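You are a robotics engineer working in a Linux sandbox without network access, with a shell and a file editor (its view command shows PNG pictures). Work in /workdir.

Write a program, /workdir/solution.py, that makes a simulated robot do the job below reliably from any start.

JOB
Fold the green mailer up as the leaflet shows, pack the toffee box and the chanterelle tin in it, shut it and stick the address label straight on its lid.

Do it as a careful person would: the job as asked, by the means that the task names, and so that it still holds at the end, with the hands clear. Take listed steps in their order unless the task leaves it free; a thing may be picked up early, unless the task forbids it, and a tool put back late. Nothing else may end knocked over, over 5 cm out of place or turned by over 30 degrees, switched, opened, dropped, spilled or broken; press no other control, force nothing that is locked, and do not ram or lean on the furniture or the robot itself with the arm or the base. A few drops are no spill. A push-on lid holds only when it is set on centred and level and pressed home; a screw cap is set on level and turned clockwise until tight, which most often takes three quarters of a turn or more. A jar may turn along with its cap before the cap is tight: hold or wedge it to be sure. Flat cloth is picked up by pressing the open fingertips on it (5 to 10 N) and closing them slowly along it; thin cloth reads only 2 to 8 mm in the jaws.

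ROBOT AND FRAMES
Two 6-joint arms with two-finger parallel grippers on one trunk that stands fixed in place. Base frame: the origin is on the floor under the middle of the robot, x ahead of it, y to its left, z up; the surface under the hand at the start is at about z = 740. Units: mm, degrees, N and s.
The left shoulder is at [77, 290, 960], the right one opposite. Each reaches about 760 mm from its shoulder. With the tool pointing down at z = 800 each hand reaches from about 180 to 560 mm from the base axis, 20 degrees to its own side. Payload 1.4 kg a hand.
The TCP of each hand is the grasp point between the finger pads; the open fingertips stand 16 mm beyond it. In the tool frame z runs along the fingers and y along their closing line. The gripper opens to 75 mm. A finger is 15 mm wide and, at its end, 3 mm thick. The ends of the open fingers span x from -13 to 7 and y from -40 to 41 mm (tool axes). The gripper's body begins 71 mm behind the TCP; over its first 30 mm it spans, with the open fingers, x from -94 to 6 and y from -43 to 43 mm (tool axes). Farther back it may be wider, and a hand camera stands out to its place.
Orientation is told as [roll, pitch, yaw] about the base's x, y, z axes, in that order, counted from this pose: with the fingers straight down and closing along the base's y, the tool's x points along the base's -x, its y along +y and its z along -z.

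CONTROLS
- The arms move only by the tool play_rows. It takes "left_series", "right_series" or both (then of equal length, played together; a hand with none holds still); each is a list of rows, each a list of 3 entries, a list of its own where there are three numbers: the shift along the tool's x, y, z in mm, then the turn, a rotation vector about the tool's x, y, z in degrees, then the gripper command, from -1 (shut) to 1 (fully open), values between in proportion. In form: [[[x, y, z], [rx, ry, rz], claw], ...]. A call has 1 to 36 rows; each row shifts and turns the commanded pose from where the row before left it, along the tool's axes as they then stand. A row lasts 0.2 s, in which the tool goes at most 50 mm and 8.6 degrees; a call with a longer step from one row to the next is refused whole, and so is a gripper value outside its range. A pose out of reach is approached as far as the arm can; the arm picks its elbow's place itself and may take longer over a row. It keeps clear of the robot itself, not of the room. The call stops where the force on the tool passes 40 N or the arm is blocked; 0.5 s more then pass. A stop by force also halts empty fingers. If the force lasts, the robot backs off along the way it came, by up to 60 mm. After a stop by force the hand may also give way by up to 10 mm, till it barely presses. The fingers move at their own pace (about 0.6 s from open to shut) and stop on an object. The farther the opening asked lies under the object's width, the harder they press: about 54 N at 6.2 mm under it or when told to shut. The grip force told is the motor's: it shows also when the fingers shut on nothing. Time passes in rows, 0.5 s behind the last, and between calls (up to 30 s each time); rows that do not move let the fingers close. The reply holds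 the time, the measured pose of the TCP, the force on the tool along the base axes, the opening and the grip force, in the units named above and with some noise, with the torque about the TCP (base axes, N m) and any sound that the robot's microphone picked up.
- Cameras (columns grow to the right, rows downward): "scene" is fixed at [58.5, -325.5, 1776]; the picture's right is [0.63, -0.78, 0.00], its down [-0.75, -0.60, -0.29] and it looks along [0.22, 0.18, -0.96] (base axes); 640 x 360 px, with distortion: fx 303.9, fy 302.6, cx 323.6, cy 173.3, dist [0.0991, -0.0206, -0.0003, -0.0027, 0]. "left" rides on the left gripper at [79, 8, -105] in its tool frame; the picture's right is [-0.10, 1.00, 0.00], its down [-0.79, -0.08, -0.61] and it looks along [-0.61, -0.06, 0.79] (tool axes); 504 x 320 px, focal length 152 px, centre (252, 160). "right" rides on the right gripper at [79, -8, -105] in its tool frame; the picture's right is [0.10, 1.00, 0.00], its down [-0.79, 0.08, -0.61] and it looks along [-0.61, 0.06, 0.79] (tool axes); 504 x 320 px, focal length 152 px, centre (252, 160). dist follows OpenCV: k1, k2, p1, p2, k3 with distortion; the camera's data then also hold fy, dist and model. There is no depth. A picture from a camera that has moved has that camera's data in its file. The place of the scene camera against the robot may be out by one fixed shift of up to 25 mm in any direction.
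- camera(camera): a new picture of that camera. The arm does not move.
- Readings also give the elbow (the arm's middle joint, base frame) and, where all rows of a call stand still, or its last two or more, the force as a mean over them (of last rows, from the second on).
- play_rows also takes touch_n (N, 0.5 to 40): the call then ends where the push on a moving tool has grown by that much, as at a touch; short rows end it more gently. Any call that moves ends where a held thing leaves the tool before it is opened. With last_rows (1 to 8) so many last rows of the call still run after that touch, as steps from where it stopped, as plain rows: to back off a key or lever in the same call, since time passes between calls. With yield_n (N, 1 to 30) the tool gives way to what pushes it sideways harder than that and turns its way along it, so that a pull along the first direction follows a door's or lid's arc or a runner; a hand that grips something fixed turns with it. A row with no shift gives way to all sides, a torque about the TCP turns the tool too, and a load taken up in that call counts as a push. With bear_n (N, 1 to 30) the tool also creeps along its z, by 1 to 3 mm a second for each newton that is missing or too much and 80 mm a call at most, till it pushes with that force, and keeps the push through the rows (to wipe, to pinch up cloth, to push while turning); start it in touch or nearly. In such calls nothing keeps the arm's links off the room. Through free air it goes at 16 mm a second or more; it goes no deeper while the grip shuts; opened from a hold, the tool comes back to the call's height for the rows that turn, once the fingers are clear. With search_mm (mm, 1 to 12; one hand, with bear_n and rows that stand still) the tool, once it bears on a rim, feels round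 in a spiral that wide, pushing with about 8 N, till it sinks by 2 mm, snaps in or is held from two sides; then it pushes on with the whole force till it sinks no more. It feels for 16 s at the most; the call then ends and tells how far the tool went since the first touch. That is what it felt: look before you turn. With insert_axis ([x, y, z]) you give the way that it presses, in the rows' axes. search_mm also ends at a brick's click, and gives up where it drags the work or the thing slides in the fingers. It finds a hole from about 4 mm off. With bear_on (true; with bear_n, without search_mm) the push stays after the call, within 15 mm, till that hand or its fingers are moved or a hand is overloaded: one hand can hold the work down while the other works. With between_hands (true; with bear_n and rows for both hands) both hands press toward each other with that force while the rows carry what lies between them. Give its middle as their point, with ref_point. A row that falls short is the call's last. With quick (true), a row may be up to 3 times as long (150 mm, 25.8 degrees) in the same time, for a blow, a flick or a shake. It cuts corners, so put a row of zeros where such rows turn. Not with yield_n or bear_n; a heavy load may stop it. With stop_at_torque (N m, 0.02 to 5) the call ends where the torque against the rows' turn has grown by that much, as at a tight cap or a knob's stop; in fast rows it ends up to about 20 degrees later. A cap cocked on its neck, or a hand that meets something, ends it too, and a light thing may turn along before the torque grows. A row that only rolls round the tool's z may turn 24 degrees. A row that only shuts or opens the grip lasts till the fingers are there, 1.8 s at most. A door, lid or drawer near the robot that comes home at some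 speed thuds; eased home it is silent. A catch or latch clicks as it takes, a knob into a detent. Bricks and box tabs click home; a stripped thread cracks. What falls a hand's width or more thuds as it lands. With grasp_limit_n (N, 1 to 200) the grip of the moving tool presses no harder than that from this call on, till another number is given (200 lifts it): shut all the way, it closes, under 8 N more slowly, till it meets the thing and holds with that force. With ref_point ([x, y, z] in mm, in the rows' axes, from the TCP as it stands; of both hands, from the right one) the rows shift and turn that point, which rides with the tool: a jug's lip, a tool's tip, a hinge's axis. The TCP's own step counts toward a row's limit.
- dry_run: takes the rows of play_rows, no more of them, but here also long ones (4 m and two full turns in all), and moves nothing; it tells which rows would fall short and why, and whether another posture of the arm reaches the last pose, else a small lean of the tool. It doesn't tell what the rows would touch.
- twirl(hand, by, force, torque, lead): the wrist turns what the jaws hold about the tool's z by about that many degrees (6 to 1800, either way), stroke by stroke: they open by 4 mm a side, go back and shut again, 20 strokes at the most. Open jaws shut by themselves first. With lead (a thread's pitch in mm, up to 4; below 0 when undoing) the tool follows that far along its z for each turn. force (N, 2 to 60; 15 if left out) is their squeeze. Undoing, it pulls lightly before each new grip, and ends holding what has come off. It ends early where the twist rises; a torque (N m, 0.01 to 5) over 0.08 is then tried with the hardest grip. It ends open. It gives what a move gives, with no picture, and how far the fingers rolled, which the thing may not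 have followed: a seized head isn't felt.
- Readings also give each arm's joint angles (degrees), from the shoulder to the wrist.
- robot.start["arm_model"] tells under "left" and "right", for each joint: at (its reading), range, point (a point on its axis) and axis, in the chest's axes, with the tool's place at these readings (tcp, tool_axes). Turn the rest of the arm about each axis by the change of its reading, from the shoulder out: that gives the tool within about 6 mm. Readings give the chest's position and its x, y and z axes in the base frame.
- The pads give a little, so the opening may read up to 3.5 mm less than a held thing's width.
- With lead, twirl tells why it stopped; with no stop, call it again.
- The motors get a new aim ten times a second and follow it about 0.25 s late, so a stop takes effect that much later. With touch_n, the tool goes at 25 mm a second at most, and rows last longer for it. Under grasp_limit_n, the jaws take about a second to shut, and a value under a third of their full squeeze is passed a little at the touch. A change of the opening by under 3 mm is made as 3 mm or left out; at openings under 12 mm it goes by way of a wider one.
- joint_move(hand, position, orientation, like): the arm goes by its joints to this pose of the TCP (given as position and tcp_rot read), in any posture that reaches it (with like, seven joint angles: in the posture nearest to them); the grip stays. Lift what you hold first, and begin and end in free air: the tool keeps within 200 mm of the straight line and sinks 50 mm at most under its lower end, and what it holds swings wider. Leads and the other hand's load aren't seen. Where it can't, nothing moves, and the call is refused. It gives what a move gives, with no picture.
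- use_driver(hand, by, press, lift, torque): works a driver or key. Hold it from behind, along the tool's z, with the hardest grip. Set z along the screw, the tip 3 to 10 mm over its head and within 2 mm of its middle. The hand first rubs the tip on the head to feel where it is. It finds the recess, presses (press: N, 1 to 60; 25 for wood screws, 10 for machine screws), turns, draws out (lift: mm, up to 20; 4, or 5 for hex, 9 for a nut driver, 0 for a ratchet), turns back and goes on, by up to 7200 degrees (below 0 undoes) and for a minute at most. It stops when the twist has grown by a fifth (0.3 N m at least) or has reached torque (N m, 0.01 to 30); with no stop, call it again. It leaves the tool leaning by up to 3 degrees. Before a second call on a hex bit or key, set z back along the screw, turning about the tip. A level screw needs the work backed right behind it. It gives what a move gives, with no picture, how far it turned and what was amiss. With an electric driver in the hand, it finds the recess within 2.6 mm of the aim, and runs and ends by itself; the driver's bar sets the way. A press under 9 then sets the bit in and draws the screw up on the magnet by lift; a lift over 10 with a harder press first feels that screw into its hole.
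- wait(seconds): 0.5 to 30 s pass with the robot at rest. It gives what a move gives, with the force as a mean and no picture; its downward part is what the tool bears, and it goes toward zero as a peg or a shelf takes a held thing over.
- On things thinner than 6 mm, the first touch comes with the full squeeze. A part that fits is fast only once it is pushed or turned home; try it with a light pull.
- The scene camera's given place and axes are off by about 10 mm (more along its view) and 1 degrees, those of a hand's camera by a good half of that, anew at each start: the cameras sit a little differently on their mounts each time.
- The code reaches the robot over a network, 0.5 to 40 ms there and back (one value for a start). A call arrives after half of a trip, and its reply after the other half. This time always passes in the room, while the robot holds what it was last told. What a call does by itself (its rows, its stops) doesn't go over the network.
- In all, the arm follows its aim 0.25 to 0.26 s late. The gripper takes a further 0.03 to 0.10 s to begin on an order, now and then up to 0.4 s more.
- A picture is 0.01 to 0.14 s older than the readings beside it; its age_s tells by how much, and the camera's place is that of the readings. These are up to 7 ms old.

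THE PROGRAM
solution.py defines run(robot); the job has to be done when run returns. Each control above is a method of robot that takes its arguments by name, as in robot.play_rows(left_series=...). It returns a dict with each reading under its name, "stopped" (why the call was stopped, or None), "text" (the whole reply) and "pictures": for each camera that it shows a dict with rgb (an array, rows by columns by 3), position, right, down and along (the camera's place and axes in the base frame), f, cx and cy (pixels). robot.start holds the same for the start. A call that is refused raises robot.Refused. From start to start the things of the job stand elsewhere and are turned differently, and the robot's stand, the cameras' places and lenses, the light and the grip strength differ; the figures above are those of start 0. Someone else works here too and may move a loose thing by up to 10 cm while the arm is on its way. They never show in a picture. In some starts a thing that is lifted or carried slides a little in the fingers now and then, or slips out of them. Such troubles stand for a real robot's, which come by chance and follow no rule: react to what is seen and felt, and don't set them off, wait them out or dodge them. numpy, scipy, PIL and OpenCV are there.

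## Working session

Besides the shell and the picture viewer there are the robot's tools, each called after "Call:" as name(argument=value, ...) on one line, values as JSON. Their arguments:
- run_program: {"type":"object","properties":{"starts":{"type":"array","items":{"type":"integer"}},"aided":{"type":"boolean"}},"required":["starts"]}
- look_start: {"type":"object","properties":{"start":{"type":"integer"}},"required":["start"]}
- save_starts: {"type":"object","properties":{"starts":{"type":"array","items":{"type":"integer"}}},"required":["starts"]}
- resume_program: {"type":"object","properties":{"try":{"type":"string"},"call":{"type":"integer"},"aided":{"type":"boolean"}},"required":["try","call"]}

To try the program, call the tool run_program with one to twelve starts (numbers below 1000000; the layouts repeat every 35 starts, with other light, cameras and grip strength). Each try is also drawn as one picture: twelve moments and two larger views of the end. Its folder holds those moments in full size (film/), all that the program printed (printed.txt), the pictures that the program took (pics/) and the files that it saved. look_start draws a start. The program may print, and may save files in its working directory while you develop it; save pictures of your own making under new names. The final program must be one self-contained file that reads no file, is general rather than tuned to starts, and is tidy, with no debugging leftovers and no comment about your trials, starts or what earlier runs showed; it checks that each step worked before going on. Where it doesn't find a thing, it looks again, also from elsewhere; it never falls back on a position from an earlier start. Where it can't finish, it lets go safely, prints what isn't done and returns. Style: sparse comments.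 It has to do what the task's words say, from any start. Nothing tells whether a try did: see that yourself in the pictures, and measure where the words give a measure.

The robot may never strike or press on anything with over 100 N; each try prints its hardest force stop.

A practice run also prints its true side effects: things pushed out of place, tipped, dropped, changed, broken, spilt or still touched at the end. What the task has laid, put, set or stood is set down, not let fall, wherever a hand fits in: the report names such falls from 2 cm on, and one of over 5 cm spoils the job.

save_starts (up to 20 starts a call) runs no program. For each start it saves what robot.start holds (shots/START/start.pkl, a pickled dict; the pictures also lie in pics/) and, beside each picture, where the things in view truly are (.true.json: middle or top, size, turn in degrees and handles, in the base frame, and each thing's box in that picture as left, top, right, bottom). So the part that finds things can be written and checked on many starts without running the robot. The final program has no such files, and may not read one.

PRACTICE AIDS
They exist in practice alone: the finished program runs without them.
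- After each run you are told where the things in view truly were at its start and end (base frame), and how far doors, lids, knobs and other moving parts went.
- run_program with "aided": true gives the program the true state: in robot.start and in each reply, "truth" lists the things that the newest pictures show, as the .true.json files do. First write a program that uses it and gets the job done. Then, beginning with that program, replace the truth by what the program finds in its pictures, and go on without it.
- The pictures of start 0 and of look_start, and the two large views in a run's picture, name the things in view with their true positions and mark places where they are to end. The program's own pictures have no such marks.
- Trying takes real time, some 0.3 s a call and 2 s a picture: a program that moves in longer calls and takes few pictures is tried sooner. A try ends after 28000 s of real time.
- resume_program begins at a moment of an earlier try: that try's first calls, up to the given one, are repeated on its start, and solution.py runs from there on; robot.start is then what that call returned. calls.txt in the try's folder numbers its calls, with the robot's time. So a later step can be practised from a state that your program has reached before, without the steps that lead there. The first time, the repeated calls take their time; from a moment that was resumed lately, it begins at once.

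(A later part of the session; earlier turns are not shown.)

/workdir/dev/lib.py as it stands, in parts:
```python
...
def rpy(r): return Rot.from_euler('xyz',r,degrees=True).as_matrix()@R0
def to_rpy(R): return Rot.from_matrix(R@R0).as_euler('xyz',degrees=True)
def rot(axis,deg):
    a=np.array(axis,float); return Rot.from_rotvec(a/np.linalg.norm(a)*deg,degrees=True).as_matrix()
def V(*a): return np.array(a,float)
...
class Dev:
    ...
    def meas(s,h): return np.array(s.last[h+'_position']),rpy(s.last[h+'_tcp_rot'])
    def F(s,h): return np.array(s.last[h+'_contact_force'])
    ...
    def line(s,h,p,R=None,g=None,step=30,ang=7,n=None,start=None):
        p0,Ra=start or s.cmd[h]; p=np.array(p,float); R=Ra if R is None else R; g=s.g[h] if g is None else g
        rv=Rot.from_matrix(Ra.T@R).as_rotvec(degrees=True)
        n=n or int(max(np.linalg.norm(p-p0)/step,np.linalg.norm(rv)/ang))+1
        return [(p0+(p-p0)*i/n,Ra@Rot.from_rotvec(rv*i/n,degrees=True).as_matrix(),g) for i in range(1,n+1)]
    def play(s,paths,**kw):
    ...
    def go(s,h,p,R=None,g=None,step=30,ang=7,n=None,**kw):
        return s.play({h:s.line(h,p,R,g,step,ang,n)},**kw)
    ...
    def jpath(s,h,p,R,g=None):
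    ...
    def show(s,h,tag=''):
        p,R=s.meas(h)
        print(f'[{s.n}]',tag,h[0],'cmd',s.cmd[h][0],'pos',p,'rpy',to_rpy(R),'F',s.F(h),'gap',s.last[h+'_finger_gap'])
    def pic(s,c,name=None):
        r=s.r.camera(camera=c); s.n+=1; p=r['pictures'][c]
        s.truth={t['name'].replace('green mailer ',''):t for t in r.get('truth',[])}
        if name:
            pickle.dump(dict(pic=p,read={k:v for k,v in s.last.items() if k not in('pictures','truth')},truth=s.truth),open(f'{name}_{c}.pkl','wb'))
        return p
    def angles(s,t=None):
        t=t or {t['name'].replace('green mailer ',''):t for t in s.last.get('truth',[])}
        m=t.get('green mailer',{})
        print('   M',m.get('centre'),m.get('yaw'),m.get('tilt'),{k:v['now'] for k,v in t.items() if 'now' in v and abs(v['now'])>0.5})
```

View /tmp/a.png

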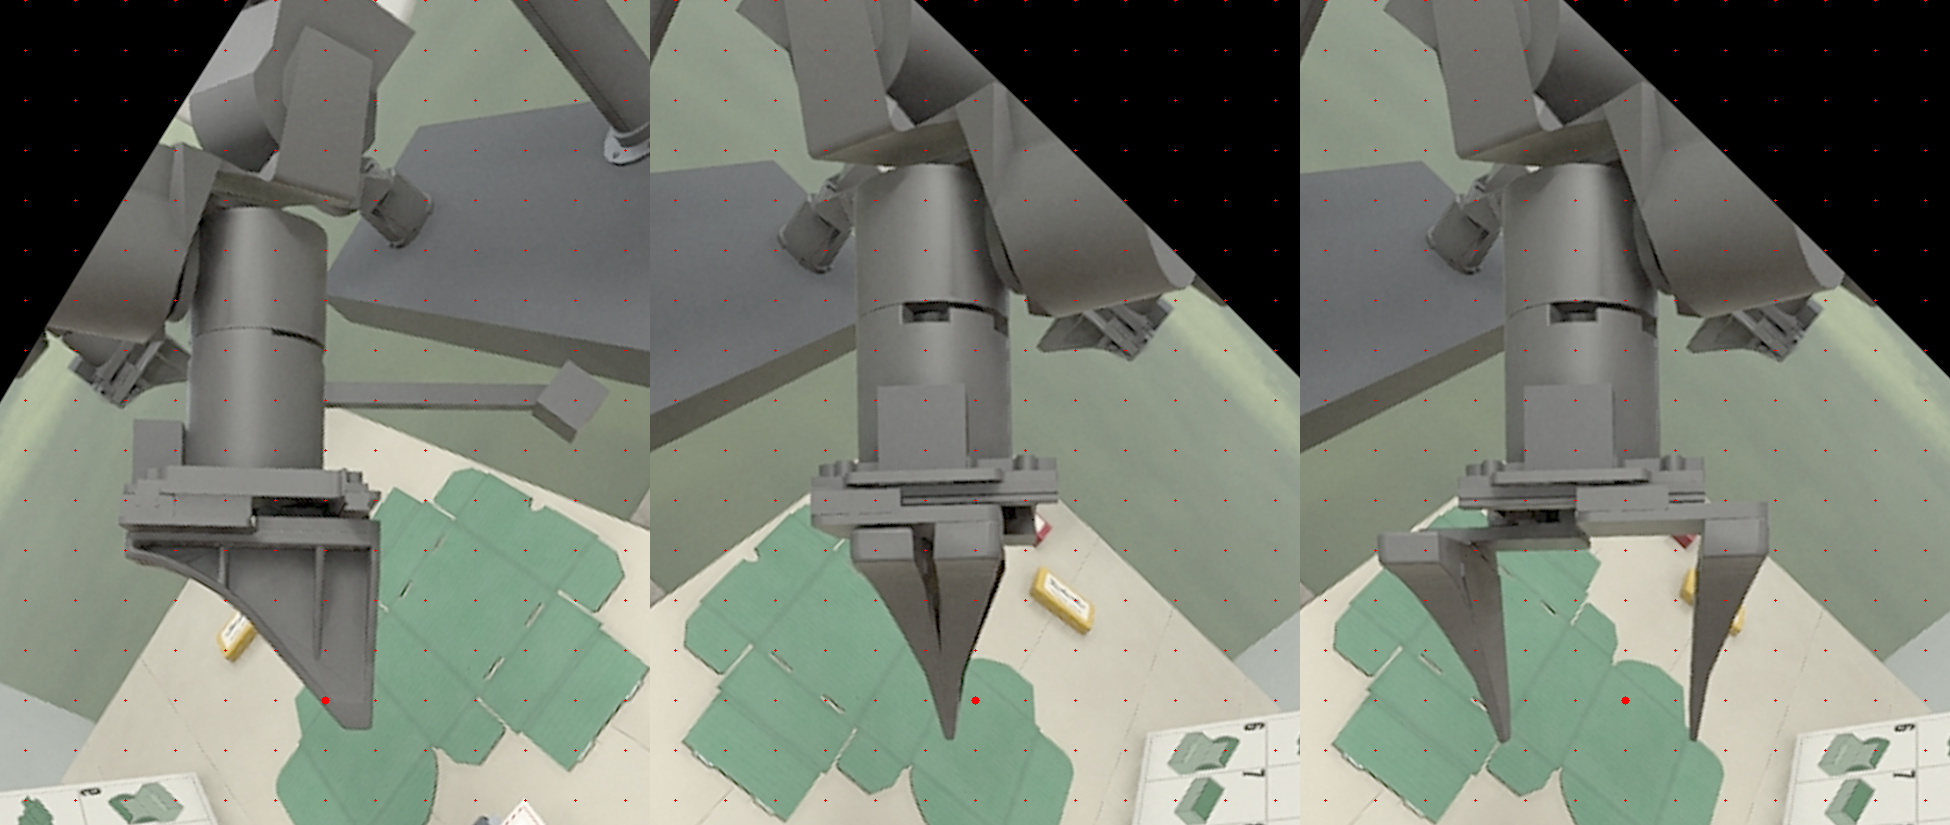

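```bash
cd /workdir
cat >> dev/lib.py <<'E'
def tcp(R,pt,at): return np.array(at,float)-R@np.array(pt,float)
class Frame:
    def __init__(s,c,yaw): s.c=V(c[0],c[1],740); s.R=rot([0,0,1],yaw+90)
    def P(s,*a): return s.c+s.R@V(*a)
    def O(s,r): return s.R@rpy(r)
def land(d,h,press=4,depth=30,verbose=False):
    p=d.cmd[h][0].copy()
    for i in range(int(depth/3)):
        p=p-[0,0,3]; d.play({h:d.line(h,p,n=1)})
        lag=d.meas(h)[0][2]-p[2]
        if verbose: d.show(h,'land')
        if lag>press: break
    return d.meas(h)[0][2]
E
cat > solution.py <<'E'
exec(open('/workdir/dev/lib.py').read())
def run(robot):
    d=Dev(robot); M=Frame((390,-7),-85.3)
    RL=M.O([0,0,0]); RR=M.O([35,0,0]); lo=V(1.5,-38.5,16)
    d.play({'left':d.jpath('left',M.P(0,30,120),RL,1),'right':d.jpath('right',tcp(RR,lo,M.P(0,-240,80)),RR,1)})
    d.play({'left':d.line('left',M.P(0,30,35)),'right':d.line('right',tcp(RR,lo,M.P(0,-240,18)))})
    land(d,'left',9,40,True)
    z=land(d,'right',4,40,True)
    dz=z-tcp(RR,lo,M.P(0,-240,0))[2]; print('dz',dz)
    for y in range(-234,-209,4):
        d.go('right',tcp(RR,lo,M.P(0,y,dz-1.5)),n=1); d.show('right',y); d.angles()
    d.pic('right','a');d.pic('left','a')
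    for z in (3,6,10,15,25):
        d.go('right',tcp(RR,lo,M.P(0,y+z*0.2,dz+z)),n=1); d.show('right',z); d.angles()
    d.pic('right','b');d.pic('left','b');d.pic('scene','b');d.angles(d.truth)
E
```

```text
(no output)
```

Call:
run_program(starts=[28], aided=true)

```text
start 28: the program ran to its end; ended at 20 s after 29 calls; force stops 0; side effects: parcel is still touched; picture: runs/009_start28/film.png
truly, at the start (base frame, mm): green mailer middle [390.0, -7.0, 741.0], turned -85.0 degrees; toffee box middle [438.0, 402.0, 749.0], turned 180.0 degrees; green mailer inside top [394.0, -7.0, 743.0], turned -85.0 degrees; chanterelle tin middle [559.0, 314.0, 749.0], turned 11.0 degrees; address label middle [548.0, -293.0, 815.0], turned -81.0 degrees; green mailer left inner wall middle [374.0, 183.0, 741.0], turned to 0.0 degrees (shut 90.0, open 0.0); green mailer right front ear middle [314.0, -129.0, 741.0], turned to -0.0 degrees (shut 90.0, open 0.0); green mailer left wall top middle [377.0, 150.0, 741.0], turned to 0.0 degrees (shut 90.0, open 0.0); green mailer left outer wall middle [380.0, 117.0, 741.0], turned to -0.0 degrees (shut 90.0, open 0.0); green mailer front wall middle [304.0, -14.0, 741.0], turned to 0.0 degrees (shut 90.0, open 0.0); green mailer right outer wall middle [400.0, -131.0, 741.0], turned to -0.0 degrees (shut 90.0, open 0.0); green mailer right wall top middle [403.0, -164.0, 741.0], turned to 0.0 degrees (shut 90.0, open 0.0); green mailer left back ear middle [466.0, 115.0, 741.0], turned to 0.0 degrees (shut 90.0, open 0.0); green mailer left front ear middle [295.0, 100.0, 741.0], turned to -0.0 degrees (shut 90.0, open 0.0); green mailer right inner wall middle [406.0, -198.0, 741.0], turned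 to 0.0 degrees (shut 90.0, open 0.0); green mailer right back ear middle [485.0, -114.0, 741.0], turned to 0.0 degrees (shut 90.0, open 0.0)
truly, at the end (base frame, mm): green mailer middle [390.0, -7.0, 741.0], turned -85.0 degrees; toffee box middle [438.0, 402.0, 749.0], turned 180.0 degrees; green mailer inside top [394.0, -7.0, 743.0], turned -85.0 degrees; chanterelle tin middle [559.0, 314.0, 749.0], turned 11.0 degrees; address label middle [548.0, -293.0, 815.0], turned -81.0 degrees; green mailer right inner wall middle [406.0, -198.0, 742.0], turned to -0.0 degrees (shut 90.0, open 0.0); green mailer front wall middle [304.0, -14.0, 741.0], turned to 0.0 degrees (shut 90.0, open 0.0); green mailer right wall top middle [403.0, -164.0, 742.0], turned to -0.0 degrees (shut 90.0, open 0.0); green mailer back wall middle [477.0, 0.0, 741.0], turned to 0.0 degrees (shut 90.0, open 0.0); green mailer left outer wall middle [380.0, 117.0, 741.0], turned to 0.0 degrees (shut 90.0, open 0.0); green mailer right outer wall middle [400.0, -131.0, 741.0], turned to 0.0 degrees (shut 90.0, open 0.0); green mailer left front ear middle [295.0, 100.0, 742.0], turned to 0.0 degrees (shut 90.0, open 0.0); green mailer left back ear middle [466.0, 115.0, 741.0], turned to 0.0 degrees (shut 90.0, open 0.0); green mailer left wall top middle [377.0, 150.0, 742.0], turned to -0.0 degrees (shut 90.0, open 0.0); green mailer right back ear middle [485.0, -114.0, 742.0], turned to -0.0 degrees (shut 90.0, open 0.0); green mailer right front ear middle [314.0, -129.0, 742.0], turned to 0.0 degrees (shut 90.0, open 0.0)
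truly, parts that move: green mailer left inner wall turns from 90 (shut) to 0 (open) degrees: 0 at the start, 0 to 0 on the way, 0 at the end; green mailer right front ear turns from 90 (shut) to 0 (open) degrees: -0 at the start, -0 to -0 on the way, 0 at the end; green mailer left wall top turns from 90 (shut) to 0 (open) degrees: 0 at the start, 0 to 0 on the way, -0 at the end; green mailer left outer wall turns from 90 (shut) to 0 (open) degrees: -0 at the start, -0 to -0 on the way, 0 at the end; green mailer front wall turns from 90 (shut) to 0 (open) degrees: 0 at the start, 0 to 0 on the way, 0 at the end; green mailer right outer wall turns from 90 (shut) to 0 (open) degrees: -0 at the start, -0 to -0 on the way, 0 at the end; green mailer right wall top turns from 90 (shut) to 0 (open) degrees: 0 at the start, 0 to 0 on the way, -0 at the end; green mailer left back ear turns from 90 (shut) to 0 (open) degrees: 0 at the start, 0 to 0 on the way, 0 at the end
.5  22.9 760. ] pos [387.8  22.4 761.1] rpy [0.  0.1 4.6] F [ 0.  -0.2  0.5] gap 75.0
[8] land l cmd [387.5  22.9 757. ] pos [387.7  22.8 759.6] rpy [0.1 0.1 4.6] F [ 1.7 -1.6  4.3] gap 75.0
[9] land l cmd [387.5  22.9 754. ] pos [387.1  22.9 758.7] rpy [0.2 0.2 4.5] F [-3.   1.6  8.4] gap 75.0
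[10] land l cmd [387.5  22.9 751. ] pos [387.4  23.4 758.3] rpy [0.2 0.2 4.6] F [-1.4 -0.4 12.5] gap 75.0
[11] land l cmd [387.5  22.9 748. ] pos [387.3  23.5 757.7] rpy [0.2 0.3 4.6] F [-0.4  0.6 14.9] gap 75.0
[12] land r cmd [ 409.3 -223.8  790.2] pos [ 410.1 -225.6  803.4] rpy [34.9 -0.3  4.6] F [-5.7 -3.4 26.4] gap 73.8
dz 28.210874491860864
[13] -234 r cmd [ 408.8 -217.8  801.9] pos [ 411.2 -223.7  803.8] rpy [33.6 -0.4  4.2] F [-1.  -6.1 10.9] gap 74.7
   M [390.0, -7.0, 741.0] -85.0 0 {}
[14] -230 r cmd [ 408.5 -213.8  801.9] pos [ 411.7 -222.7  802.9] rpy [32.8 -0.4  3.8] F [-0.8 -7.3 11. ] gap 75.0
   M [390.0, -7.0, 741.0] -85.0 0 {}
[15] -226 r cmd [ 408.2 -209.8  801.9] pos [ 411.8 -221.7  801.7] rpy [31.9 -0.3  3.5] F [-0.7 -8.6 10.3] gap 75.0
   M [390.0, -7.0, 741.0] -85.0 0 {}
[16] -222 r cmd [ 407.9 -205.8  801.9] pos [ 411.8 -219.5  801.1] rpy [31.3 -0.2  3.3] F [-0.8 -9.5 11.1] gap 75.0
   M [390.0, -7.0, 741.0] -85.0 0 {}
[17] -218 r cmd [ 407.5 -201.9  801.9] pos [ 411.9 -217.1  801.2] rpy [31.   0.1  3.1] F [-3.6 -9.3 10.8] gap 75.0
   M [390.0, -7.0, 741.0] -85.0 0 {}
[18] -214 r cmd [ 407.2 -197.9  801.9] pos [ 411.1 -212.7  800.7] rpy [31.   0.   3.1] F [ -0.2 -10.   11.4] gap 75.0
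   M [390.0, -7.0, 741.0] -85.0 0 {}
[19] -210 r cmd [ 406.9 -193.9  801.9] pos [ 410.5 -209.1  800.3] rpy [30.6  0.1  3. ] F [ -3.  -11.1  11.8] gap 75.0
   M [390.0, -7.0, 741.0] -85.0 0 {}
[22] 3 r cmd [ 406.8 -193.3  806.4] pos [ 410.2 -208.8  801.3] rpy [30.4  0.2  3. ] F [-0.3 -9.2  5.9] gap 75.0
   M [390.0, -7.0, 741.0] -85.0 0 {}
[23] 6 r cmd [ 406.8 -192.7  809.4] pos [ 406.8 -195.6  807.2] rpy [34.2  0.2  4.1] F [ 2.6 -0.3 -1.8] gap 75.0
   M [390.0, -7.0, 741.0] -85.0 0 {}
[24] 10 r cmd [ 406.7 -191.9  813.4] pos [ 406.6 -194.3  810.2] rpy [34.4  0.1  4.4] F [-0.2 -1.6 -1. ] gap 75.0
   M [390.0, -7.0, 741.0] -85.0 0 {}
[25] 15 r cmd [ 406.6 -190.9  818.4] pos [ 406.6 -192.7  816. ] rpy [34.4 -0.1  4.5] F [ 0.6 -0.3 -0.7] gap 75.0
   M [390.0, -7.0, 741.0] -85.0 0 {}
[26] 25 r cmd [ 406.5 -188.9  828.4] pos [ 406.9 -191.3  826.8] rpy [34.4 -0.2  4.6] F [-0.2 -0.9 -1.5] gap 75.0
   M [390.0, -7.0, 741.0] -85.0 0 {}
   M [390.0, -7.0, 741.0] -85.0 0 {}
```

```bash
cd /workdir; head -22 runs/009*/printed.txt; python3 dev/view.py last 1 3 'a_*' 'b_*'
```

```text
[3] land l cmd [387.5  22.9 772. ] pos [388.5  22.6 772.5] rpy [0.1 0.1 4.6] F [-0.8  0.3  0.7] gap 75.0
[4] land l cmd [387.5  22.9 769. ] pos [387.4  22.2 769. ] rpy [0.1 0.2 4.5] F [-3.2  1.6  1.3] gap 75.0
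[5] land l cmd [387.5  22.9 766. ] pos [387.4  22.5 766.5] rpy [0.  0.1 4.5] F [ 0.5 -0.4  1.1] gap 75.0
[6] land l cmd [387.5  22.9 763. ] pos [388.1  22.2 763. ] rpy [0.  0.1 4.6] F [ 1.9 -0.6  1. ] gap 75.0
[7] land l cmd [387.5  22.9 760. ] pos [387.8  22.4 761.1] rpy [0.  0.1 4.6] F [ 0.  -0.2  0.5] gap 75.0
[8] land l cmd [387.5  22.9 757. ] pos [387.7  22.8 759.6] rpy [0.1 0.1 4.6] F [ 1.7 -1.6  4.3] gap 75.0
[9] land l cmd [387.5  22.9 754. ] pos [387.1  22.9 758.7] rpy [0.2 0.2 4.5] F [-3.   1.6  8.4] gap 75.0
[10] land l cmd [387.5  22.9 751. ] pos [387.4  23.4 758.3] rpy [0.2 0.2 4.6] F [-1.4 -0.4 12.5] gap 75.0
[11] land l cmd [387.5  22.9 748. ] pos [387.3  23.5 757.7] rpy [0.2 0.3 4.6] F [-0.4  0.6 14.9] gap 75.0
[12] land r cmd [ 409.3 -223.8  790.2] pos [ 410.1 -225.6  803.4] rpy [34.9 -0.3  4.6] F [-5.7 -3.4 26.4] gap 73.8
dz 28.210874491860864
[13] -234 r cmd [ 408.8 -217.8  801.9] pos [ 411.2 -223.7  803.8] rpy [33.6 -0.4  4.2] F [-1.  -6.1 10.9] gap 74.7
   M [390.0, -7.0, 741.0] -85.0 0 {}
[14] -230 r cmd [ 408.5 -213.8  801.9] pos [ 411.7 -222.7  802.9] rpy [32.8 -0.4  3.8] F [-0.8 -7.3 11. ] gap 75.0
   M [390.0, -7.0, 741.0] -85.0 0 {}
[15] -226 r cmd [ 408.2 -209.8  801.9] pos [ 411.8 -221.7  801.7] rpy [31.9 -0.3  3.5] F [-0.7 -8.6 10.3] gap 75.0
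   M [390.0, -7.0, 741.0] -85.0 0 {}
[16] -222 r cmd [ 407.9 -205.8  801.9] pos [ 411.8 -219.5  801.1] rpy [31.3 -0.2  3.3] F [-0.8 -9.5 11.1] gap 75.0
   M [390.0, -7.0, 741.0] -85.0 0 {}
[17] -218 r cmd [ 407.5 -201.9  801.9] pos [ 411.9 -217.1  801.2] rpy [31.   0.1  3.1] F [-3.6 -9.3 10.8] gap 75.0
   M [390.0, -7.0, 741.0] -85.0 0 {}
[18] -214 r cmd [ 407.2 -197.9  801.9] pos [ 411.1 -212.7  800.7] rpy [31.   0.   3.1] F [ -0.2 -10.   11.4] gap 75.0
/workdir/runs/009_start28 5 (720, 1920, 3)
```

View /tmp/a.png

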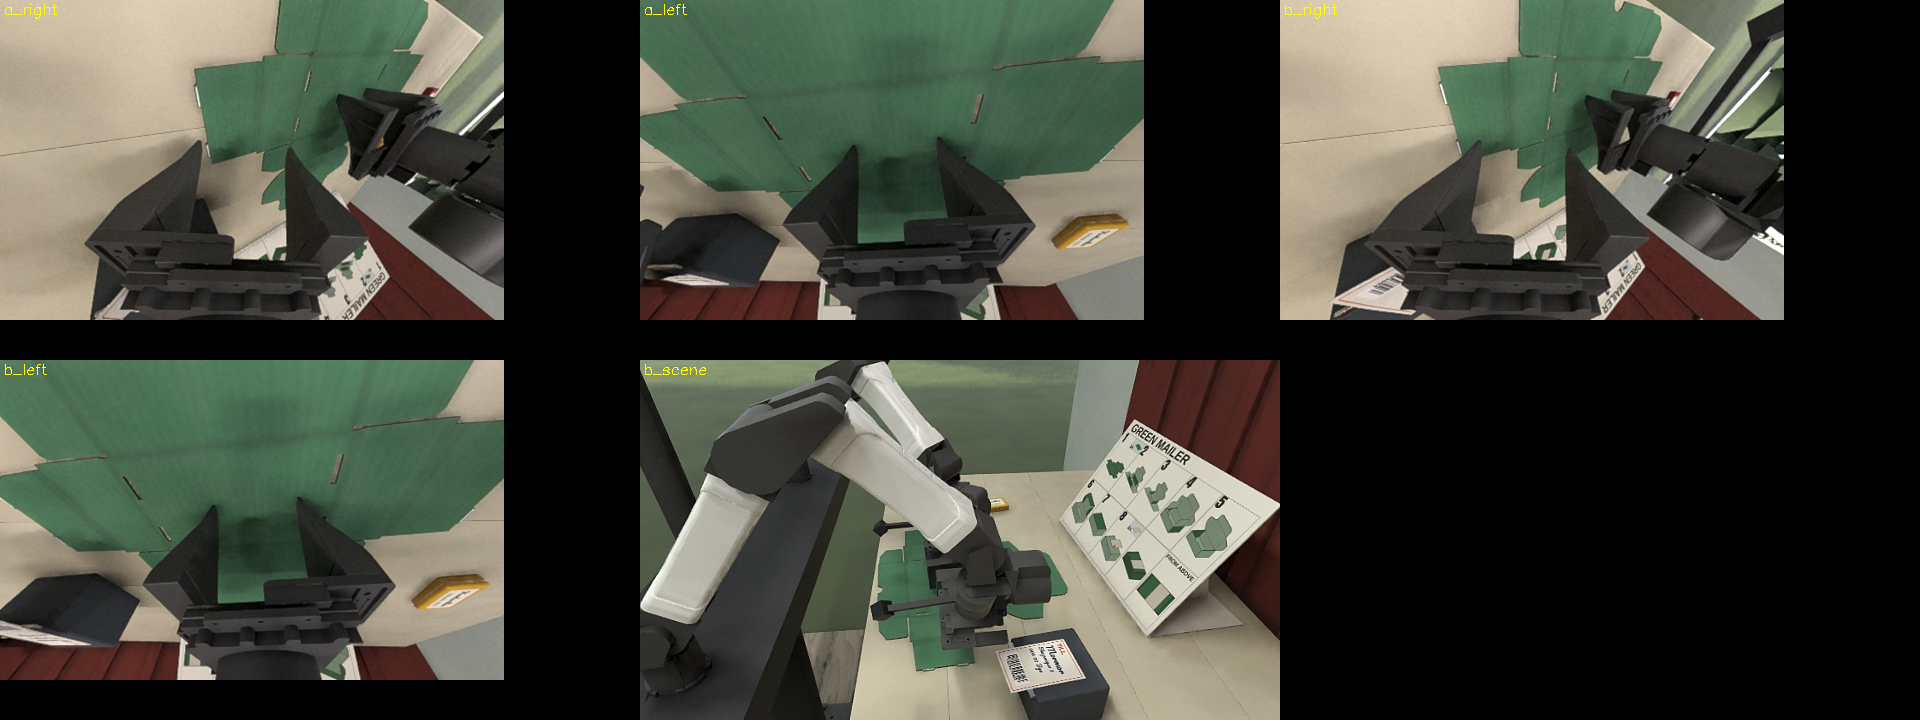

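```bash
cd /workdir
python3 - <<'E'
s=open('dev/lib.py').read()
s=s.replace("""print(f'[{s.n}]',tag,h[0],'cmd',s.cmd[h][0],'pos',p,'rpy',to_rpy(R),'F',s.F(h),'gap',s.last[h+'_finger_gap'])""",
"""print(f'[{s.n}]',tag,h[0],'err',p-s.cmd[h][0],Rot.from_matrix(R@s.cmd[h][1].T).as_rotvec(degrees=True),'F',s.F(h),'gap',s.last[h+'_finger_gap'],s.ang())""")
s=s.replace("""    def angles(s,t=None):
""","""    def angles(s,t=None): print('   ',s.ang(t))
    def ang(s,t=None):
""")
s=s.replace("""        print('   M',m.get('centre'),m.get('yaw'),m.get('tilt'),{k:v['now'] for k,v in t.items() if 'now' in v and abs(v['now'])>0.5})""",
"""        ab=lambda k:''.join(w[0] for w in k.split())
        return (f"M{[int(v) for v in m['centre']]} {m['yaw']:.0f} t{m['tilt']} " if m else '')+' '.join(f"{ab(k)}={v['now']:.0f}" for k,v in sorted(t.items()) if 'now' in v and abs(v['now'])>0.5)""")
open('dev/lib.py','w').write(s)
E
cat > solution.py <<'E'
exec(open('/workdir/dev/lib.py').read())
def run(robot):
    d=Dev(robot); M=Frame((390,-7),-85.3)
    RR=M.O([0,0,0]); RL=M.O([-35,0,0]); lo=V(1.5,38.5,16)
    d.play({'right':d.jpath('right',M.P(0,-30,120),RR,1),'left':d.jpath('left',tcp(RL,lo,M.P(0,240,80)),RL,1)})
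    d.play({'right':d.line('right',M.P(0,-30,25)),'left':d.line('left',tcp(RL,lo,M.P(0,240,12)))})
    land(d,'right',9,40)
    z=land(d,'left',3,40)
    dz=z-tcp(RL,lo,M.P(0,240,0))[2]; print('dz',dz)
    d.pic('left','a');d.pic('right','a')
    for y in range(234,205,-4):
        d.go('left',tcp(RL,lo,M.P(0,y,dz-1)),n=1); d.show('left',y)
    d.pic('left','b')
    for z in (2,4,6,10,15,25):
        d.go('left',tcp(RL,lo,M.P(0,y-z*0.2,dz+z)),n=1); d.show('left',z)
    d.pic('left','c');d.pic('scene','c');d.angles(d.truth)
E
```

```text
(no output)
```

Call:
run_program(starts=[28], aided=true)

```text
start 28: the program ran to its end; ended at 21 s after 32 calls; force stops 0; side effects: parcel is still touched; picture: runs/010_start28/film.png
truly, at the start (base frame, mm): green mailer middle [390.0, -7.0, 741.0], turned -85.0 degrees; toffee box middle [438.0, 402.0, 749.0], turned 180.0 degrees; green mailer inside top [394.0, -7.0, 743.0], turned -85.0 degrees; chanterelle tin middle [559.0, 314.0, 749.0], turned 11.0 degrees; address label middle [548.0, -293.0, 815.0], turned -81.0 degrees; green mailer left inner wall middle [374.0, 183.0, 741.0], turned to 0.0 degrees (shut 90.0, open 0.0); green mailer right front ear middle [314.0, -129.0, 741.0], turned to -0.0 degrees (shut 90.0, open 0.0); green mailer left wall top middle [377.0, 150.0, 741.0], turned to 0.0 degrees (shut 90.0, open 0.0); green mailer left outer wall middle [380.0, 117.0, 741.0], turned to -0.0 degrees (shut 90.0, open 0.0); green mailer front wall middle [304.0, -14.0, 741.0], turned to 0.0 degrees (shut 90.0, open 0.0); green mailer right outer wall middle [400.0, -131.0, 741.0], turned to -0.0 degrees (shut 90.0, open 0.0); green mailer right wall top middle [403.0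, -164.0, 741.0], turned to 0.0 degrees (shut 90.0, open 0.0); green mailer left back ear middle [466.0, 115.0, 741.0], turned to 0.0 degrees (shut 90.0, open 0.0); green mailer left front ear middle [295.0, 100.0, 741.0], turned to -0.0 degrees (shut 90.0, open 0.0); green mailer right inner wall middle [406.0, -198.0, 741.0], turned to 0.0 degrees (shut 90.0, open 0.0); green mailer right back ear middle [485.0, -114.0, 741.0], turned to 0.0 degrees (shut 90.0, open 0.0)
truly, at the end (base frame, mm): green mailer middle [390.0, -7.0, 741.0], turned -85.0 degrees; toffee box middle [438.0, 402.0, 749.0], turned 180.0 degrees; green mailer inside top [394.0, -7.0, 743.0], turned -85.0 degrees; chanterelle tin middle [559.0, 314.0, 749.0], turned 11.0 degrees; address label middle [548.0, -293.0, 815.0], turned -81.0 degrees; green mailer left inner wall middle [374.0, 183.0, 743.0], turned to 0.6 degrees (shut 90.0, open 0.0); green mailer left wall top middle [377.0, 150.0, 742.0], turned to 0.6 degrees (shut 90.0, open 0.0); green mailer left outer wall middle [380.0, 116.0, 742.0], turned to 0.2 degrees (shut 90.0, open 0.0); green mailer front wall middle [304.0, -15.0, 742.0], turned to 0.1 degrees (shut 90.0, open 0.0); green mailer back wall middle [477.0, 0.0, 741.0], turned to 0.0 degrees (shut 90.0, open 0.0); green mailer right outer wall middle [400.0, -131.0, 742.0], turned to 0.1 degrees (shut 90.0, open 0.0); green mailer left back ear middle [466.0, 114.0, 742.0], turned to -0.0 degrees (shut 90.0, open 0.0); green mailer left front ear middle [295.0, 100.0, 742.0], turned to 0.0 degrees (shut 90.0, open 0.0); green mailer right back ear middle [485.0, -115.0, 741.0], turned to 0.0 degrees (shut 90.0, open 0.0); green mailer right front ear middle [314.0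, -129.0, 742.0], turned to 0.0 degrees (shut 90.0, open 0.0); green mailer right wall top middle [403.0, -165.0, 742.0], turned to -0.0 degrees (shut 90.0, open 0.0)
truly, parts that move: green mailer left inner wall turns from 90 (shut) to 0 (open) degrees: 0 at the start, 0 to 0.6 on the way, 0.6 at the end; green mailer right front ear turns from 90 (shut) to 0 (open) degrees: -0 at the start, -0 to -0 on the way, 0 at the end; green mailer left wall top turns from 90 (shut) to 0 (open) degrees: 0 at the start, -0.1 to 0.6 on the way, 0.6 at the end; green mailer left outer wall turns from 90 (shut) to 0 (open) degrees: -0 at the start, -0 to 0.7 on the way, 0.2 at the end; green mailer front wall turns from 90 (shut) to 0 (open) degrees: 0 at the start, 0 to 0.1 on the way, 0.1 at the end; green mailer right outer wall turns from 90 (shut) to 0 (open) degrees: -0 at the start, -0 to 0.1 on the way, 0.1 at the end; green mailer right wall top turns from 90 (shut) to 0 (open) degrees: 0 at the start, 0 to 0 on the way, -0 at the end; green mailer left back ear turns from 90 (shut) to 0 (open) degrees: 0 at the start, 0 to 0 on the way, -0 at the end
dz 0.8108744918608863
[16] 234 l err [-0.1  4.9  1. ] [1.1 0.2 0.2] F [3.1 6.2 7.4] gap 75.0 M[390, -7, 741] -85 t0 
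[17] 230 l err [-0.9  7.5  0.2] [2.4 0.3 0.2] F [ 2.3  9.6 12. ] gap 75.0 M[390, -7, 741] -85 t0 
[18] 226 l err [-1.3 10.8 -0.5] [3.3 0.5 0.1] F [ 1.4 10.8 12.6] gap 75.0 M[390, -7, 741] -85 t0 
[19] 222 l err [-1.7 13.6 -1.1] [4.6 0.8 0.2] F [-0.7 11.8 15.9] gap 75.0 M[390, -7, 741] -85 t0 
[20] 218 l err [-2.4 17.  -1.7] [5.4 0.7 0.1] F [ 0.4 15.1 20.6] gap 75.0 M[390, -7, 741] -85 t0 
[21] 214 l err [-2.8 20.1 -2.6] [ 6.3  0.8 -0. ] F [ 0.7 16.5 23.1] gap 75.0 M[390, -7, 741] -85 t0 
[22] 210 l err [-3.3 23.2 -3.3] [ 7.2  1.  -0. ] F [-0.3 19.  28.2] gap 75.0 M[390, -7, 741] -85 t0 
[23] 206 l err [-4.2 26.8 -4.1] [ 8.2  0.8 -0. ] F [ 1.2 20.1 28.9] gap 75.0 M[390, -7, 741] -85 t0 
[25] 2 l err [-3.9 26.9 -6.7] [ 8.4  0.8 -0.1] F [ 0.9 19.3 23.5] gap 75.0 M[390, -7, 741] -85 t0 
[26] 4 l err [-3.9 11.2 -5.5] [ 4.2  0.5 -0.3] F [-1.4  4.7  2.4] gap 75.0 M[390, -7, 741] -85 t0 
[27] 6 l err [-3.2 11.5 -7.2] [ 4.2  0.3 -0.3] F [-2.   5.8 -0.3] gap 75.0 M[390, -7, 741] -85 t0 
[28] 10 l err [-2.5 12.  -7.4] [ 4.2  0.3 -0.3] F [-0.2  6.4 -2. ] gap 75.0 M[390, -7, 741] -85 t0 liw=1 low=1 lwt=1
[29] 15 l err [-1.3  1.  -1.9] [ 0.9  0.2 -0. ] F [ 2.5  0.8 -1. ] gap 75.0 M[390, -7, 741] -85 t0 liw=1 lwt=1
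[30] 25 l err [ 0.3  1.6 -2.2] [ 0.7 -0.   0. ] F [-2.1  0.1 -1.7] gap 75.0 M[390, -7, 741] -85 t0 liw=1 lwt=1
    M[390, -7, 741] -85 t0 liw=1 lwt=1
```

```bash
cd /workdir; python3 dev/view.py last 1 3 '?_left'
```

```text
/workdir/runs/010_start28 3 (320, 1512, 3)
```

View /tmp/a.png

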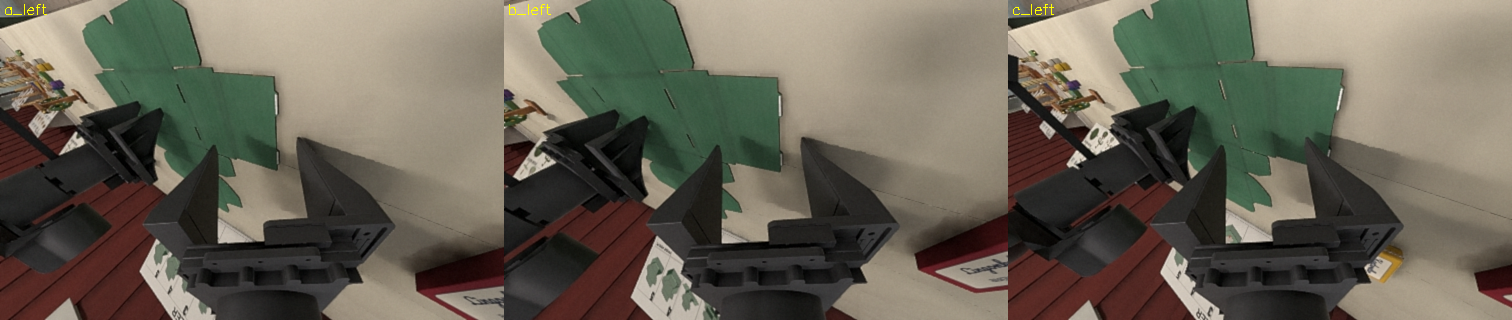

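```bash
cd /workdir; cat > solution.py <<'E'
exec(open('/workdir/dev/lib.py').read())
def run(robot):
    d=Dev(robot); M=Frame((390,-7),-85.3)
    RR=M.O([0,0,0]); RL=M.O([-12,0,0]); lo=V(1.5,38.5,16)
    d.play({'right':d.jpath('right',M.P(0,-30,120),RR,1),'left':d.jpath('left',tcp(RL,lo,M.P(0,240,80)),RL,1)})
    d.play({'right':d.line('right',M.P(0,-30,25)),'left':d.line('left',tcp(RL,lo,M.P(0,232,12)))})
    land(d,'right',12,40)
    z=land(d,'left',2.5,40); d.show('left')
    dz=z-tcp(RL,lo,M.P(0,240,0))[2]; print('dz',dz)
    for y in range(228,200,-4):
        d.go('left',tcp(RL,lo,M.P(0,y,dz-.5)),n=1); d.show('left',y)
    d.pic('left','b')
    for z in (3,6,9,12,15,20,30,40):
        d.go('left',tcp(RL,lo,M.P(0,y-z*z/200,dz+z)),n=1); d.show('left',z)
    d.pic('left','c');d.pic('scene','c');d.angles(d.truth)
E
```

```text
(no output)
```

Call:
run_program(starts=[28], aided=true)

```text
start 28: the program ran to its end; ended at 23 s after 33 calls; force stops 0; side effects: parcel is still touched; picture: runs/011_start28/film.png
truly, at the start (base frame, mm): green mailer middle [390.0, -7.0, 741.0], turned -85.0 degrees; toffee box middle [438.0, 402.0, 749.0], turned 180.0 degrees; green mailer inside top [394.0, -7.0, 743.0], turned -85.0 degrees; chanterelle tin middle [559.0, 314.0, 749.0], turned 11.0 degrees; address label middle [548.0, -293.0, 815.0], turned -81.0 degrees; green mailer left inner wall middle [374.0, 183.0, 741.0], turned to 0.0 degrees (shut 90.0, open 0.0); green mailer right front ear middle [314.0, -129.0, 741.0], turned to -0.0 degrees (shut 90.0, open 0.0); green mailer left wall top middle [377.0, 150.0, 741.0], turned to 0.0 degrees (shut 90.0, open 0.0); green mailer left outer wall middle [380.0, 117.0,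 741.0], turned to -0.0 degrees (shut 90.0, open 0.0); green mailer front wall middle [304.0, -14.0, 741.0], turned to 0.0 degrees (shut 90.0, open 0.0); green mailer right outer wall middle [400.0, -131.0, 741.0], turned to -0.0 degrees (shut 90.0, open 0.0); green mailer right wall top middle [403.0, -164.0, 741.0], turned to 0.0 degrees (shut 90.0, open 0.0); green mailer left back ear middle [466.0, 115.0, 741.0], turned to 0.0 degrees (shut 90.0, open 0.0); green mailer left front ear middle [295.0, 100.0, 741.0], turned to -0.0 degrees (shut 90.0, open 0.0); green mailer right inner wall middle [406.0, -198.0, 741.0], turned to 0.0 degrees (shut 90.0, open 0.0); green mailer right back ear middle [485.0, -114.0, 741.0], turned to 0.0 degrees (shut 90.0, open 0.0)
truly, at the end (base frame, mm): green mailer middle [390.0, -7.0, 741.0], turned -85.0 degrees; toffee box middle [438.0, 402.0, 749.0], turned 180.0 degrees; green mailer inside top [394.0, -7.0, 743.0], turned -85.0 degrees; chanterelle tin middle [559.0, 314.0, 749.0], turned 11.0 degrees; address label middle [548.0, -293.0, 815.0], turned -81.0 degrees; green mailer left wall top middle [377.0, 150.0, 742.0], turned to 1.0 degrees (shut 90.0, open 0.0); green mailer left inner wall middle [374.0, 183.0, 743.0], turned to 1.1 degrees (shut 90.0, open 0.0); green mailer left outer wall middle [380.0, 116.0, 741.0], turned to -0.0 degrees (shut 90.0, open 0.0); green mailer back wall middle [477.0, 0.0, 741.0], turned to 0.0 degrees (shut 90.0, open 0.0); green mailer front wall middle [303.0, -14.0, 742.0], turned to 0.0 degrees (shut 90.0, open 0.0); green mailer right outer wall middle [400.0, -131.0, 741.0], turned to 0.0 degrees (shut 90.0, open 0.0); green mailer left back ear middle [466.0, 114.0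, 742.0], turned to -0.0 degrees (shut 90.0, open 0.0); green mailer left front ear middle [295.0, 100.0, 742.0], turned to 0.0 degrees (shut 90.0, open 0.0); green mailer right back ear middle [485.0, -115.0, 741.0], turned to 0.0 degrees (shut 90.0, open 0.0); green mailer right front ear middle [314.0, -129.0, 742.0], turned to 0.0 degrees (shut 90.0, open 0.0); green mailer right wall top middle [403.0, -165.0, 742.0], turned to -0.0 degrees (shut 90.0, open 0.0)
truly, parts that move: green mailer left inner wall turns from 90 (shut) to 0 (open) degrees: 0 at the start, 0 to 1.2 on the way, 1.1 at the end; green mailer right front ear turns from 90 (shut) to 0 (open) degrees: -0 at the start, -0 to -0 on the way, 0 at the end; green mailer left wall top turns from 90 (shut) to 0 (open) degrees: 0 at the start, 0 to 1.5 on the way, 1 at the end; green mailer left outer wall turns from 90 (shut) to 0 (open) degrees: -0 at the start, -0 to 2.1 on the way, -0 at the end; green mailer front wall turns from 90 (shut) to 0 (open) degrees: 0 at the start, 0 to 0 on the way, 0 at the end; green mailer right outer wall turns from 90 (shut) to 0 (open) degrees: -0 at the start, -0 to -0 on the way, 0 at the end; green mailer right wall top turns from 90 (shut) to 0 (open) degrees: 0 at the start, 0 to 0 on the way, -0 at the end; green mailer left back ear turns from 90 (shut) to 0 (open) degrees: 0 at the start, 0 to 0 on the way, -0 at the end
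[15]  l err [0.  1.1 4.8] [ 0.1  0.  -0.1] F [-1.6  1.6 13.3] gap 75.0 M[390, -7, 741] -85 t0 
dz -1.1549617082246186
[16] 228 l err [0.2 1.8 1.3] [ 0.5 -0.1 -0.2] F [-3.   1.5  1.7] gap 75.0 M[390, -7, 741] -85 t0 
[17] 224 l err [-0.3  3.6  0.5] [ 1.2  0.1 -0.4] F [-3.4  2.9  3.3] gap 75.0 M[390, -7, 741] -85 t0 
[18] 220 l err [-0.5  2.9  0.8] [ 1.   0.1 -0.3] F [-2.5  1.9  1.6] gap 75.0 M[390, -7, 741] -85 t0 
[19] 216 l err [-0.6  6.1  0.2] [ 1.5  0.1 -0.4] F [-2.3  4.1  4.9] gap 75.0 M[390, -7, 741] -85 t0 
[20] 212 l err [-1.8  9.3 -0.6] [ 2.7  0.2 -0.6] F [-1.9  5.2  6.1] gap 75.0 M[390, -7, 741] -85 t0 
[21] 208 l err [-2.5 12.8 -0.8] [ 3.5  0.1 -0.8] F [0.1 4.9 2.9] gap 75.0 M[390, -7, 741] -85 t0 
[22] 204 l err [-2.9 16.3 -1.4] [ 4.5  0.1 -1. ] F [-2.8  8.2  5.1] gap 75.0 M[390, -7, 741] -85 t0 
[24] 3 l err [-2.5 16.3 -3.4] [ 4.5  0.1 -1. ] F [ 4.6  5.1 -1.7] gap 75.0 M[390, -7, 741] -85 t0 
[25] 6 l err [-2.7 16.1 -4.1] [ 4.6  0.2 -1.1] F [ 0.   6.1 -1.9] gap 75.0 M[390, -7, 741] -85 t0 low=1
[26] 9 l err [-2.6 16.5 -2.5] [ 4.5  0.1 -1. ] F [ 4.6  4.5 -1.9] gap 75.0 M[390, -7, 741] -85 t0 liw=1 low=2 lwt=2
[27] 12 l err [-2.8  7.  -1.3] [ 2.1  0.4 -0.7] F [ 1.2 -1.1 -1.3] gap 75.0 M[390, -7, 741] -85 t0 liw=1 lwt=1
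[28] 15 l err [ 0.4  2.  -1. ] [ 0.5 -0.1 -0.4] F [-0.5  0.4 -0.8] gap 75.0 M[390, -7, 741] -85 t0 liw=1 lwt=1
[29] 20 l err [ 0.8  1.2 -1.3] [ 0.5 -0.2 -0.1] F [ 0.3 -0.4 -2.3] gap 75.0 M[390, -7, 741] -85 t0 liw=1 lwt=1
[30] 30 l err [-0.2  1.7 -1.7] [ 0.4 -0.1 -0.1] F [-1.6  0.9 -2. ] gap 75.0 M[390, -7, 741] -85 t0 liw=1 lwt=1
[31] 40 l err [ 1.4  2.2 -1. ] [ 0.4 -0.2 -0.1] F [-0.4  0.1 -1.4] gap 75.0 M[390, -7, 741] -85 t0 liw=1 lwt=1
    M[390, -7, 741] -85 t0 liw=1 lwt=1
```

```bash
cd /workdir; cat > solution.py <<'E'
exec(open('/workdir/dev/lib.py').read())
def run(robot):
    d=Dev(robot); M=Frame((390,-7),-85.3)
    RR=M.O([0,0,0]); RL=M.O([-16,0,0]); lo=V(1.5,38.5,16)
    d.play({'right':d.jpath('right',M.P(0,-30,120),RR,1),'left':d.jpath('left',tcp(RL,lo,M.P(0,240,80)),RL,1)})
    d.play({'right':d.line('right',M.P(0,-30,25)),'left':d.line('left',tcp(RL,lo,M.P(0,230,12)))})
    d.play({'right':d.line('right',M.P(0,-30,5),n=3),'left':d.line('left',tcp(RL,lo,M.P(0,230,-2)),n=3)})
    dz=-1
    d.go('left',tcp(RL,lo,M.P(0,198,dz)),n=4); d.show('left')
    d.play({'left':[(tcp(RL,lo,M.P(0,198-z*z/150,dz+z)),RL,1) for z in (10,20,30,40)]}); d.show('left')
    d.pic('left','c');d.pic('scene','c');d.angles(d.truth)
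    d.go('left',tcp(RL,lo,M.P(0,235,25)),n=4); d.show('left')
    robot.wait(seconds=3); d.pic('left','d');d.angles(d.truth)
E
```

```text
(no output)
```

Call:
run_program(starts=[28], aided=true)

```text
start 28: the program ran to its end; ended at 12 s after 10 calls; force stops 0; side effects: parcel is still touched; picture: runs/012_start28/film.png
truly, at the start (base frame, mm): green mailer middle [390.0, -7.0, 741.0], turned -85.0 degrees; toffee box middle [438.0, 402.0, 749.0], turned 180.0 degrees; green mailer inside top [394.0, -7.0, 743.0], turned -85.0 degrees; chanterelle tin middle [559.0, 314.0, 749.0], turned 11.0 degrees; address label middle [548.0, -293.0, 815.0], turned -81.0 degrees; green mailer left inner wall middle [374.0, 183.0, 741.0], turned to 0.0 degrees (shut 90.0, open 0.0); green mailer right front ear middle [314.0, -129.0, 741.0], turned to -0.0 degrees (shut 90.0, open 0.0); green mailer left wall top middle [377.0, 150.0, 741.0], turned to 0.0 degrees (shut 90.0, open 0.0); green mailer left outer wall middle [380.0, 117.0, 741.0], turned to -0.0 degrees (shut 90.0, open 0.0); green mailer front wall middle [304.0, -14.0, 741.0], turned to 0.0 degrees (shut 90.0, open 0.0); green mailer right outer wall middle [400.0, -131.0, 741.0], turned to -0.0 degrees (shut 90.0, open 0.0); green mailer right wall top middle [403.0, -164.0, 741.0], turned to 0.0 degrees (shut 90.0, open 0.0); green mailer left back ear middle [466.0, 115.0, 741.0], turned to 0.0 degrees (shut 90.0, open 0.0); green mailer left front ear middle [295.0, 100.0, 741.0], turned to -0.0 degrees (shut 90.0, open 0.0); green mailer right inner wall middle [406.0, -198.0, 741.0], turned to 0.0 degrees (shut 90.0, open 0.0); green mailer right back ear middle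 [485.0, -114.0, 741.0], turned to 0.0 degrees (shut 90.0, open 0.0)
truly, at the end (base frame, mm): green mailer middle [390.0, -7.0, 741.0], turned -85.0 degrees; toffee box middle [438.0, 402.0, 749.0], turned 180.0 degrees; green mailer inside top [394.0, -7.0, 743.0], turned -85.0 degrees; chanterelle tin middle [559.0, 314.0, 749.0], turned 11.0 degrees; address label middle [548.0, -293.0, 815.0], turned -81.0 degrees; green mailer left inner wall middle [374.0, 183.0, 743.0], turned to 0.5 degrees (shut 90.0, open 0.0); green mailer left wall top middle [377.0, 150.0, 742.0], turned to 0.7 degrees (shut 90.0, open 0.0); green mailer left outer wall middle [380.0, 116.0, 742.0], turned to 0.5 degrees (shut 90.0, open 0.0); green mailer front wall middle [304.0, -15.0, 741.0], turned to 0.0 degrees (shut 90.0, open 0.0); green mailer back wall middle [477.0, 0.0, 741.0], turned to 0.0 degrees (shut 90.0, open 0.0); green mailer right outer wall middle [400.0, -131.0, 741.0], turned to 0.0 degrees (shut 90.0, open 0.0); green mailer right back ear middle [485.0, -115.0, 741.0], turned to 0.0 degrees (shut 90.0, open 0.0); green mailer right front ear middle [314.0, -129.0, 742.0], turned to 0.0 degrees (shut 90.0, open 0.0); green mailer left back ear middle [466.0, 114.0, 742.0], turned to -0.0 degrees (shut 90.0, open 0.0); green mailer right wall top middle [403.0, -165.0, 742.0], turned to -0.0 degrees (shut 90.0, open 0.0); green mailer left front ear middle [295.0, 100.0, 742.0], turned to 0.0 degrees (shut 90.0, open 0.0)
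truly, parts that move: green mailer left inner wall turns from 90 (shut) to 0 (open) degrees: 0 at the start, 0 to 0.5 on the way, 0.5 at the end; green mailer right front ear turns from 90 (shut) to 0 (open) degrees: -0 at the start, -0 to -0 on the way, 0 at the end; green mailer left wall top turns from 90 (shut) to 0 (open) degrees: 0 at the start, 0 to 0.7 on the way, 0.7 at the end; green mailer left outer wall turns from 90 (shut) to 0 (open) degrees: -0 at the start, -0 to 0.5 on the way, 0.5 at the end; green mailer front wall turns from 90 (shut) to 0 (open) degrees: 0 at the start, 0 to 0 on the way, 0 at the end; green mailer right outer wall turns from 90 (shut) to 0 (open) degrees: -0 at the start, -0 to -0 on the way, 0 at the end; green mailer right wall top turns from 90 (shut) to 0 (open) degrees: 0 at the start, 0 to 0 on the way, -0 at the end; green mailer left back ear turns from 90 (shut) to 0 (open) degrees: 0 at the start, 0 to 0 on the way, -0 at the end
[4]  l err [-4.2 20.3 -2.9] [ 6.   0.3 -1.1] F [-5.  10.2  4.3] gap 75.0 M[390, -7, 741] -85 t0 
[5]  l err [ 0.1  2.4 -1.5] [ 0.7 -0.2 -0.1] F [ 0.3 -0.2 -1.2] gap 75.0 M[390, -7, 741] -85 t0 lwt=1
    M[390, -7, 741] -85 t0 lwt=1
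[8]  l err [0.4 0.7 0.9] [0.3 0.  0.1] F [ 2.7 -0.1 -0.3] gap 75.0 M[390, -7, 741] -85 t0 lwt=1
    M[390, -7, 741] -85 t0 lwt=1
```

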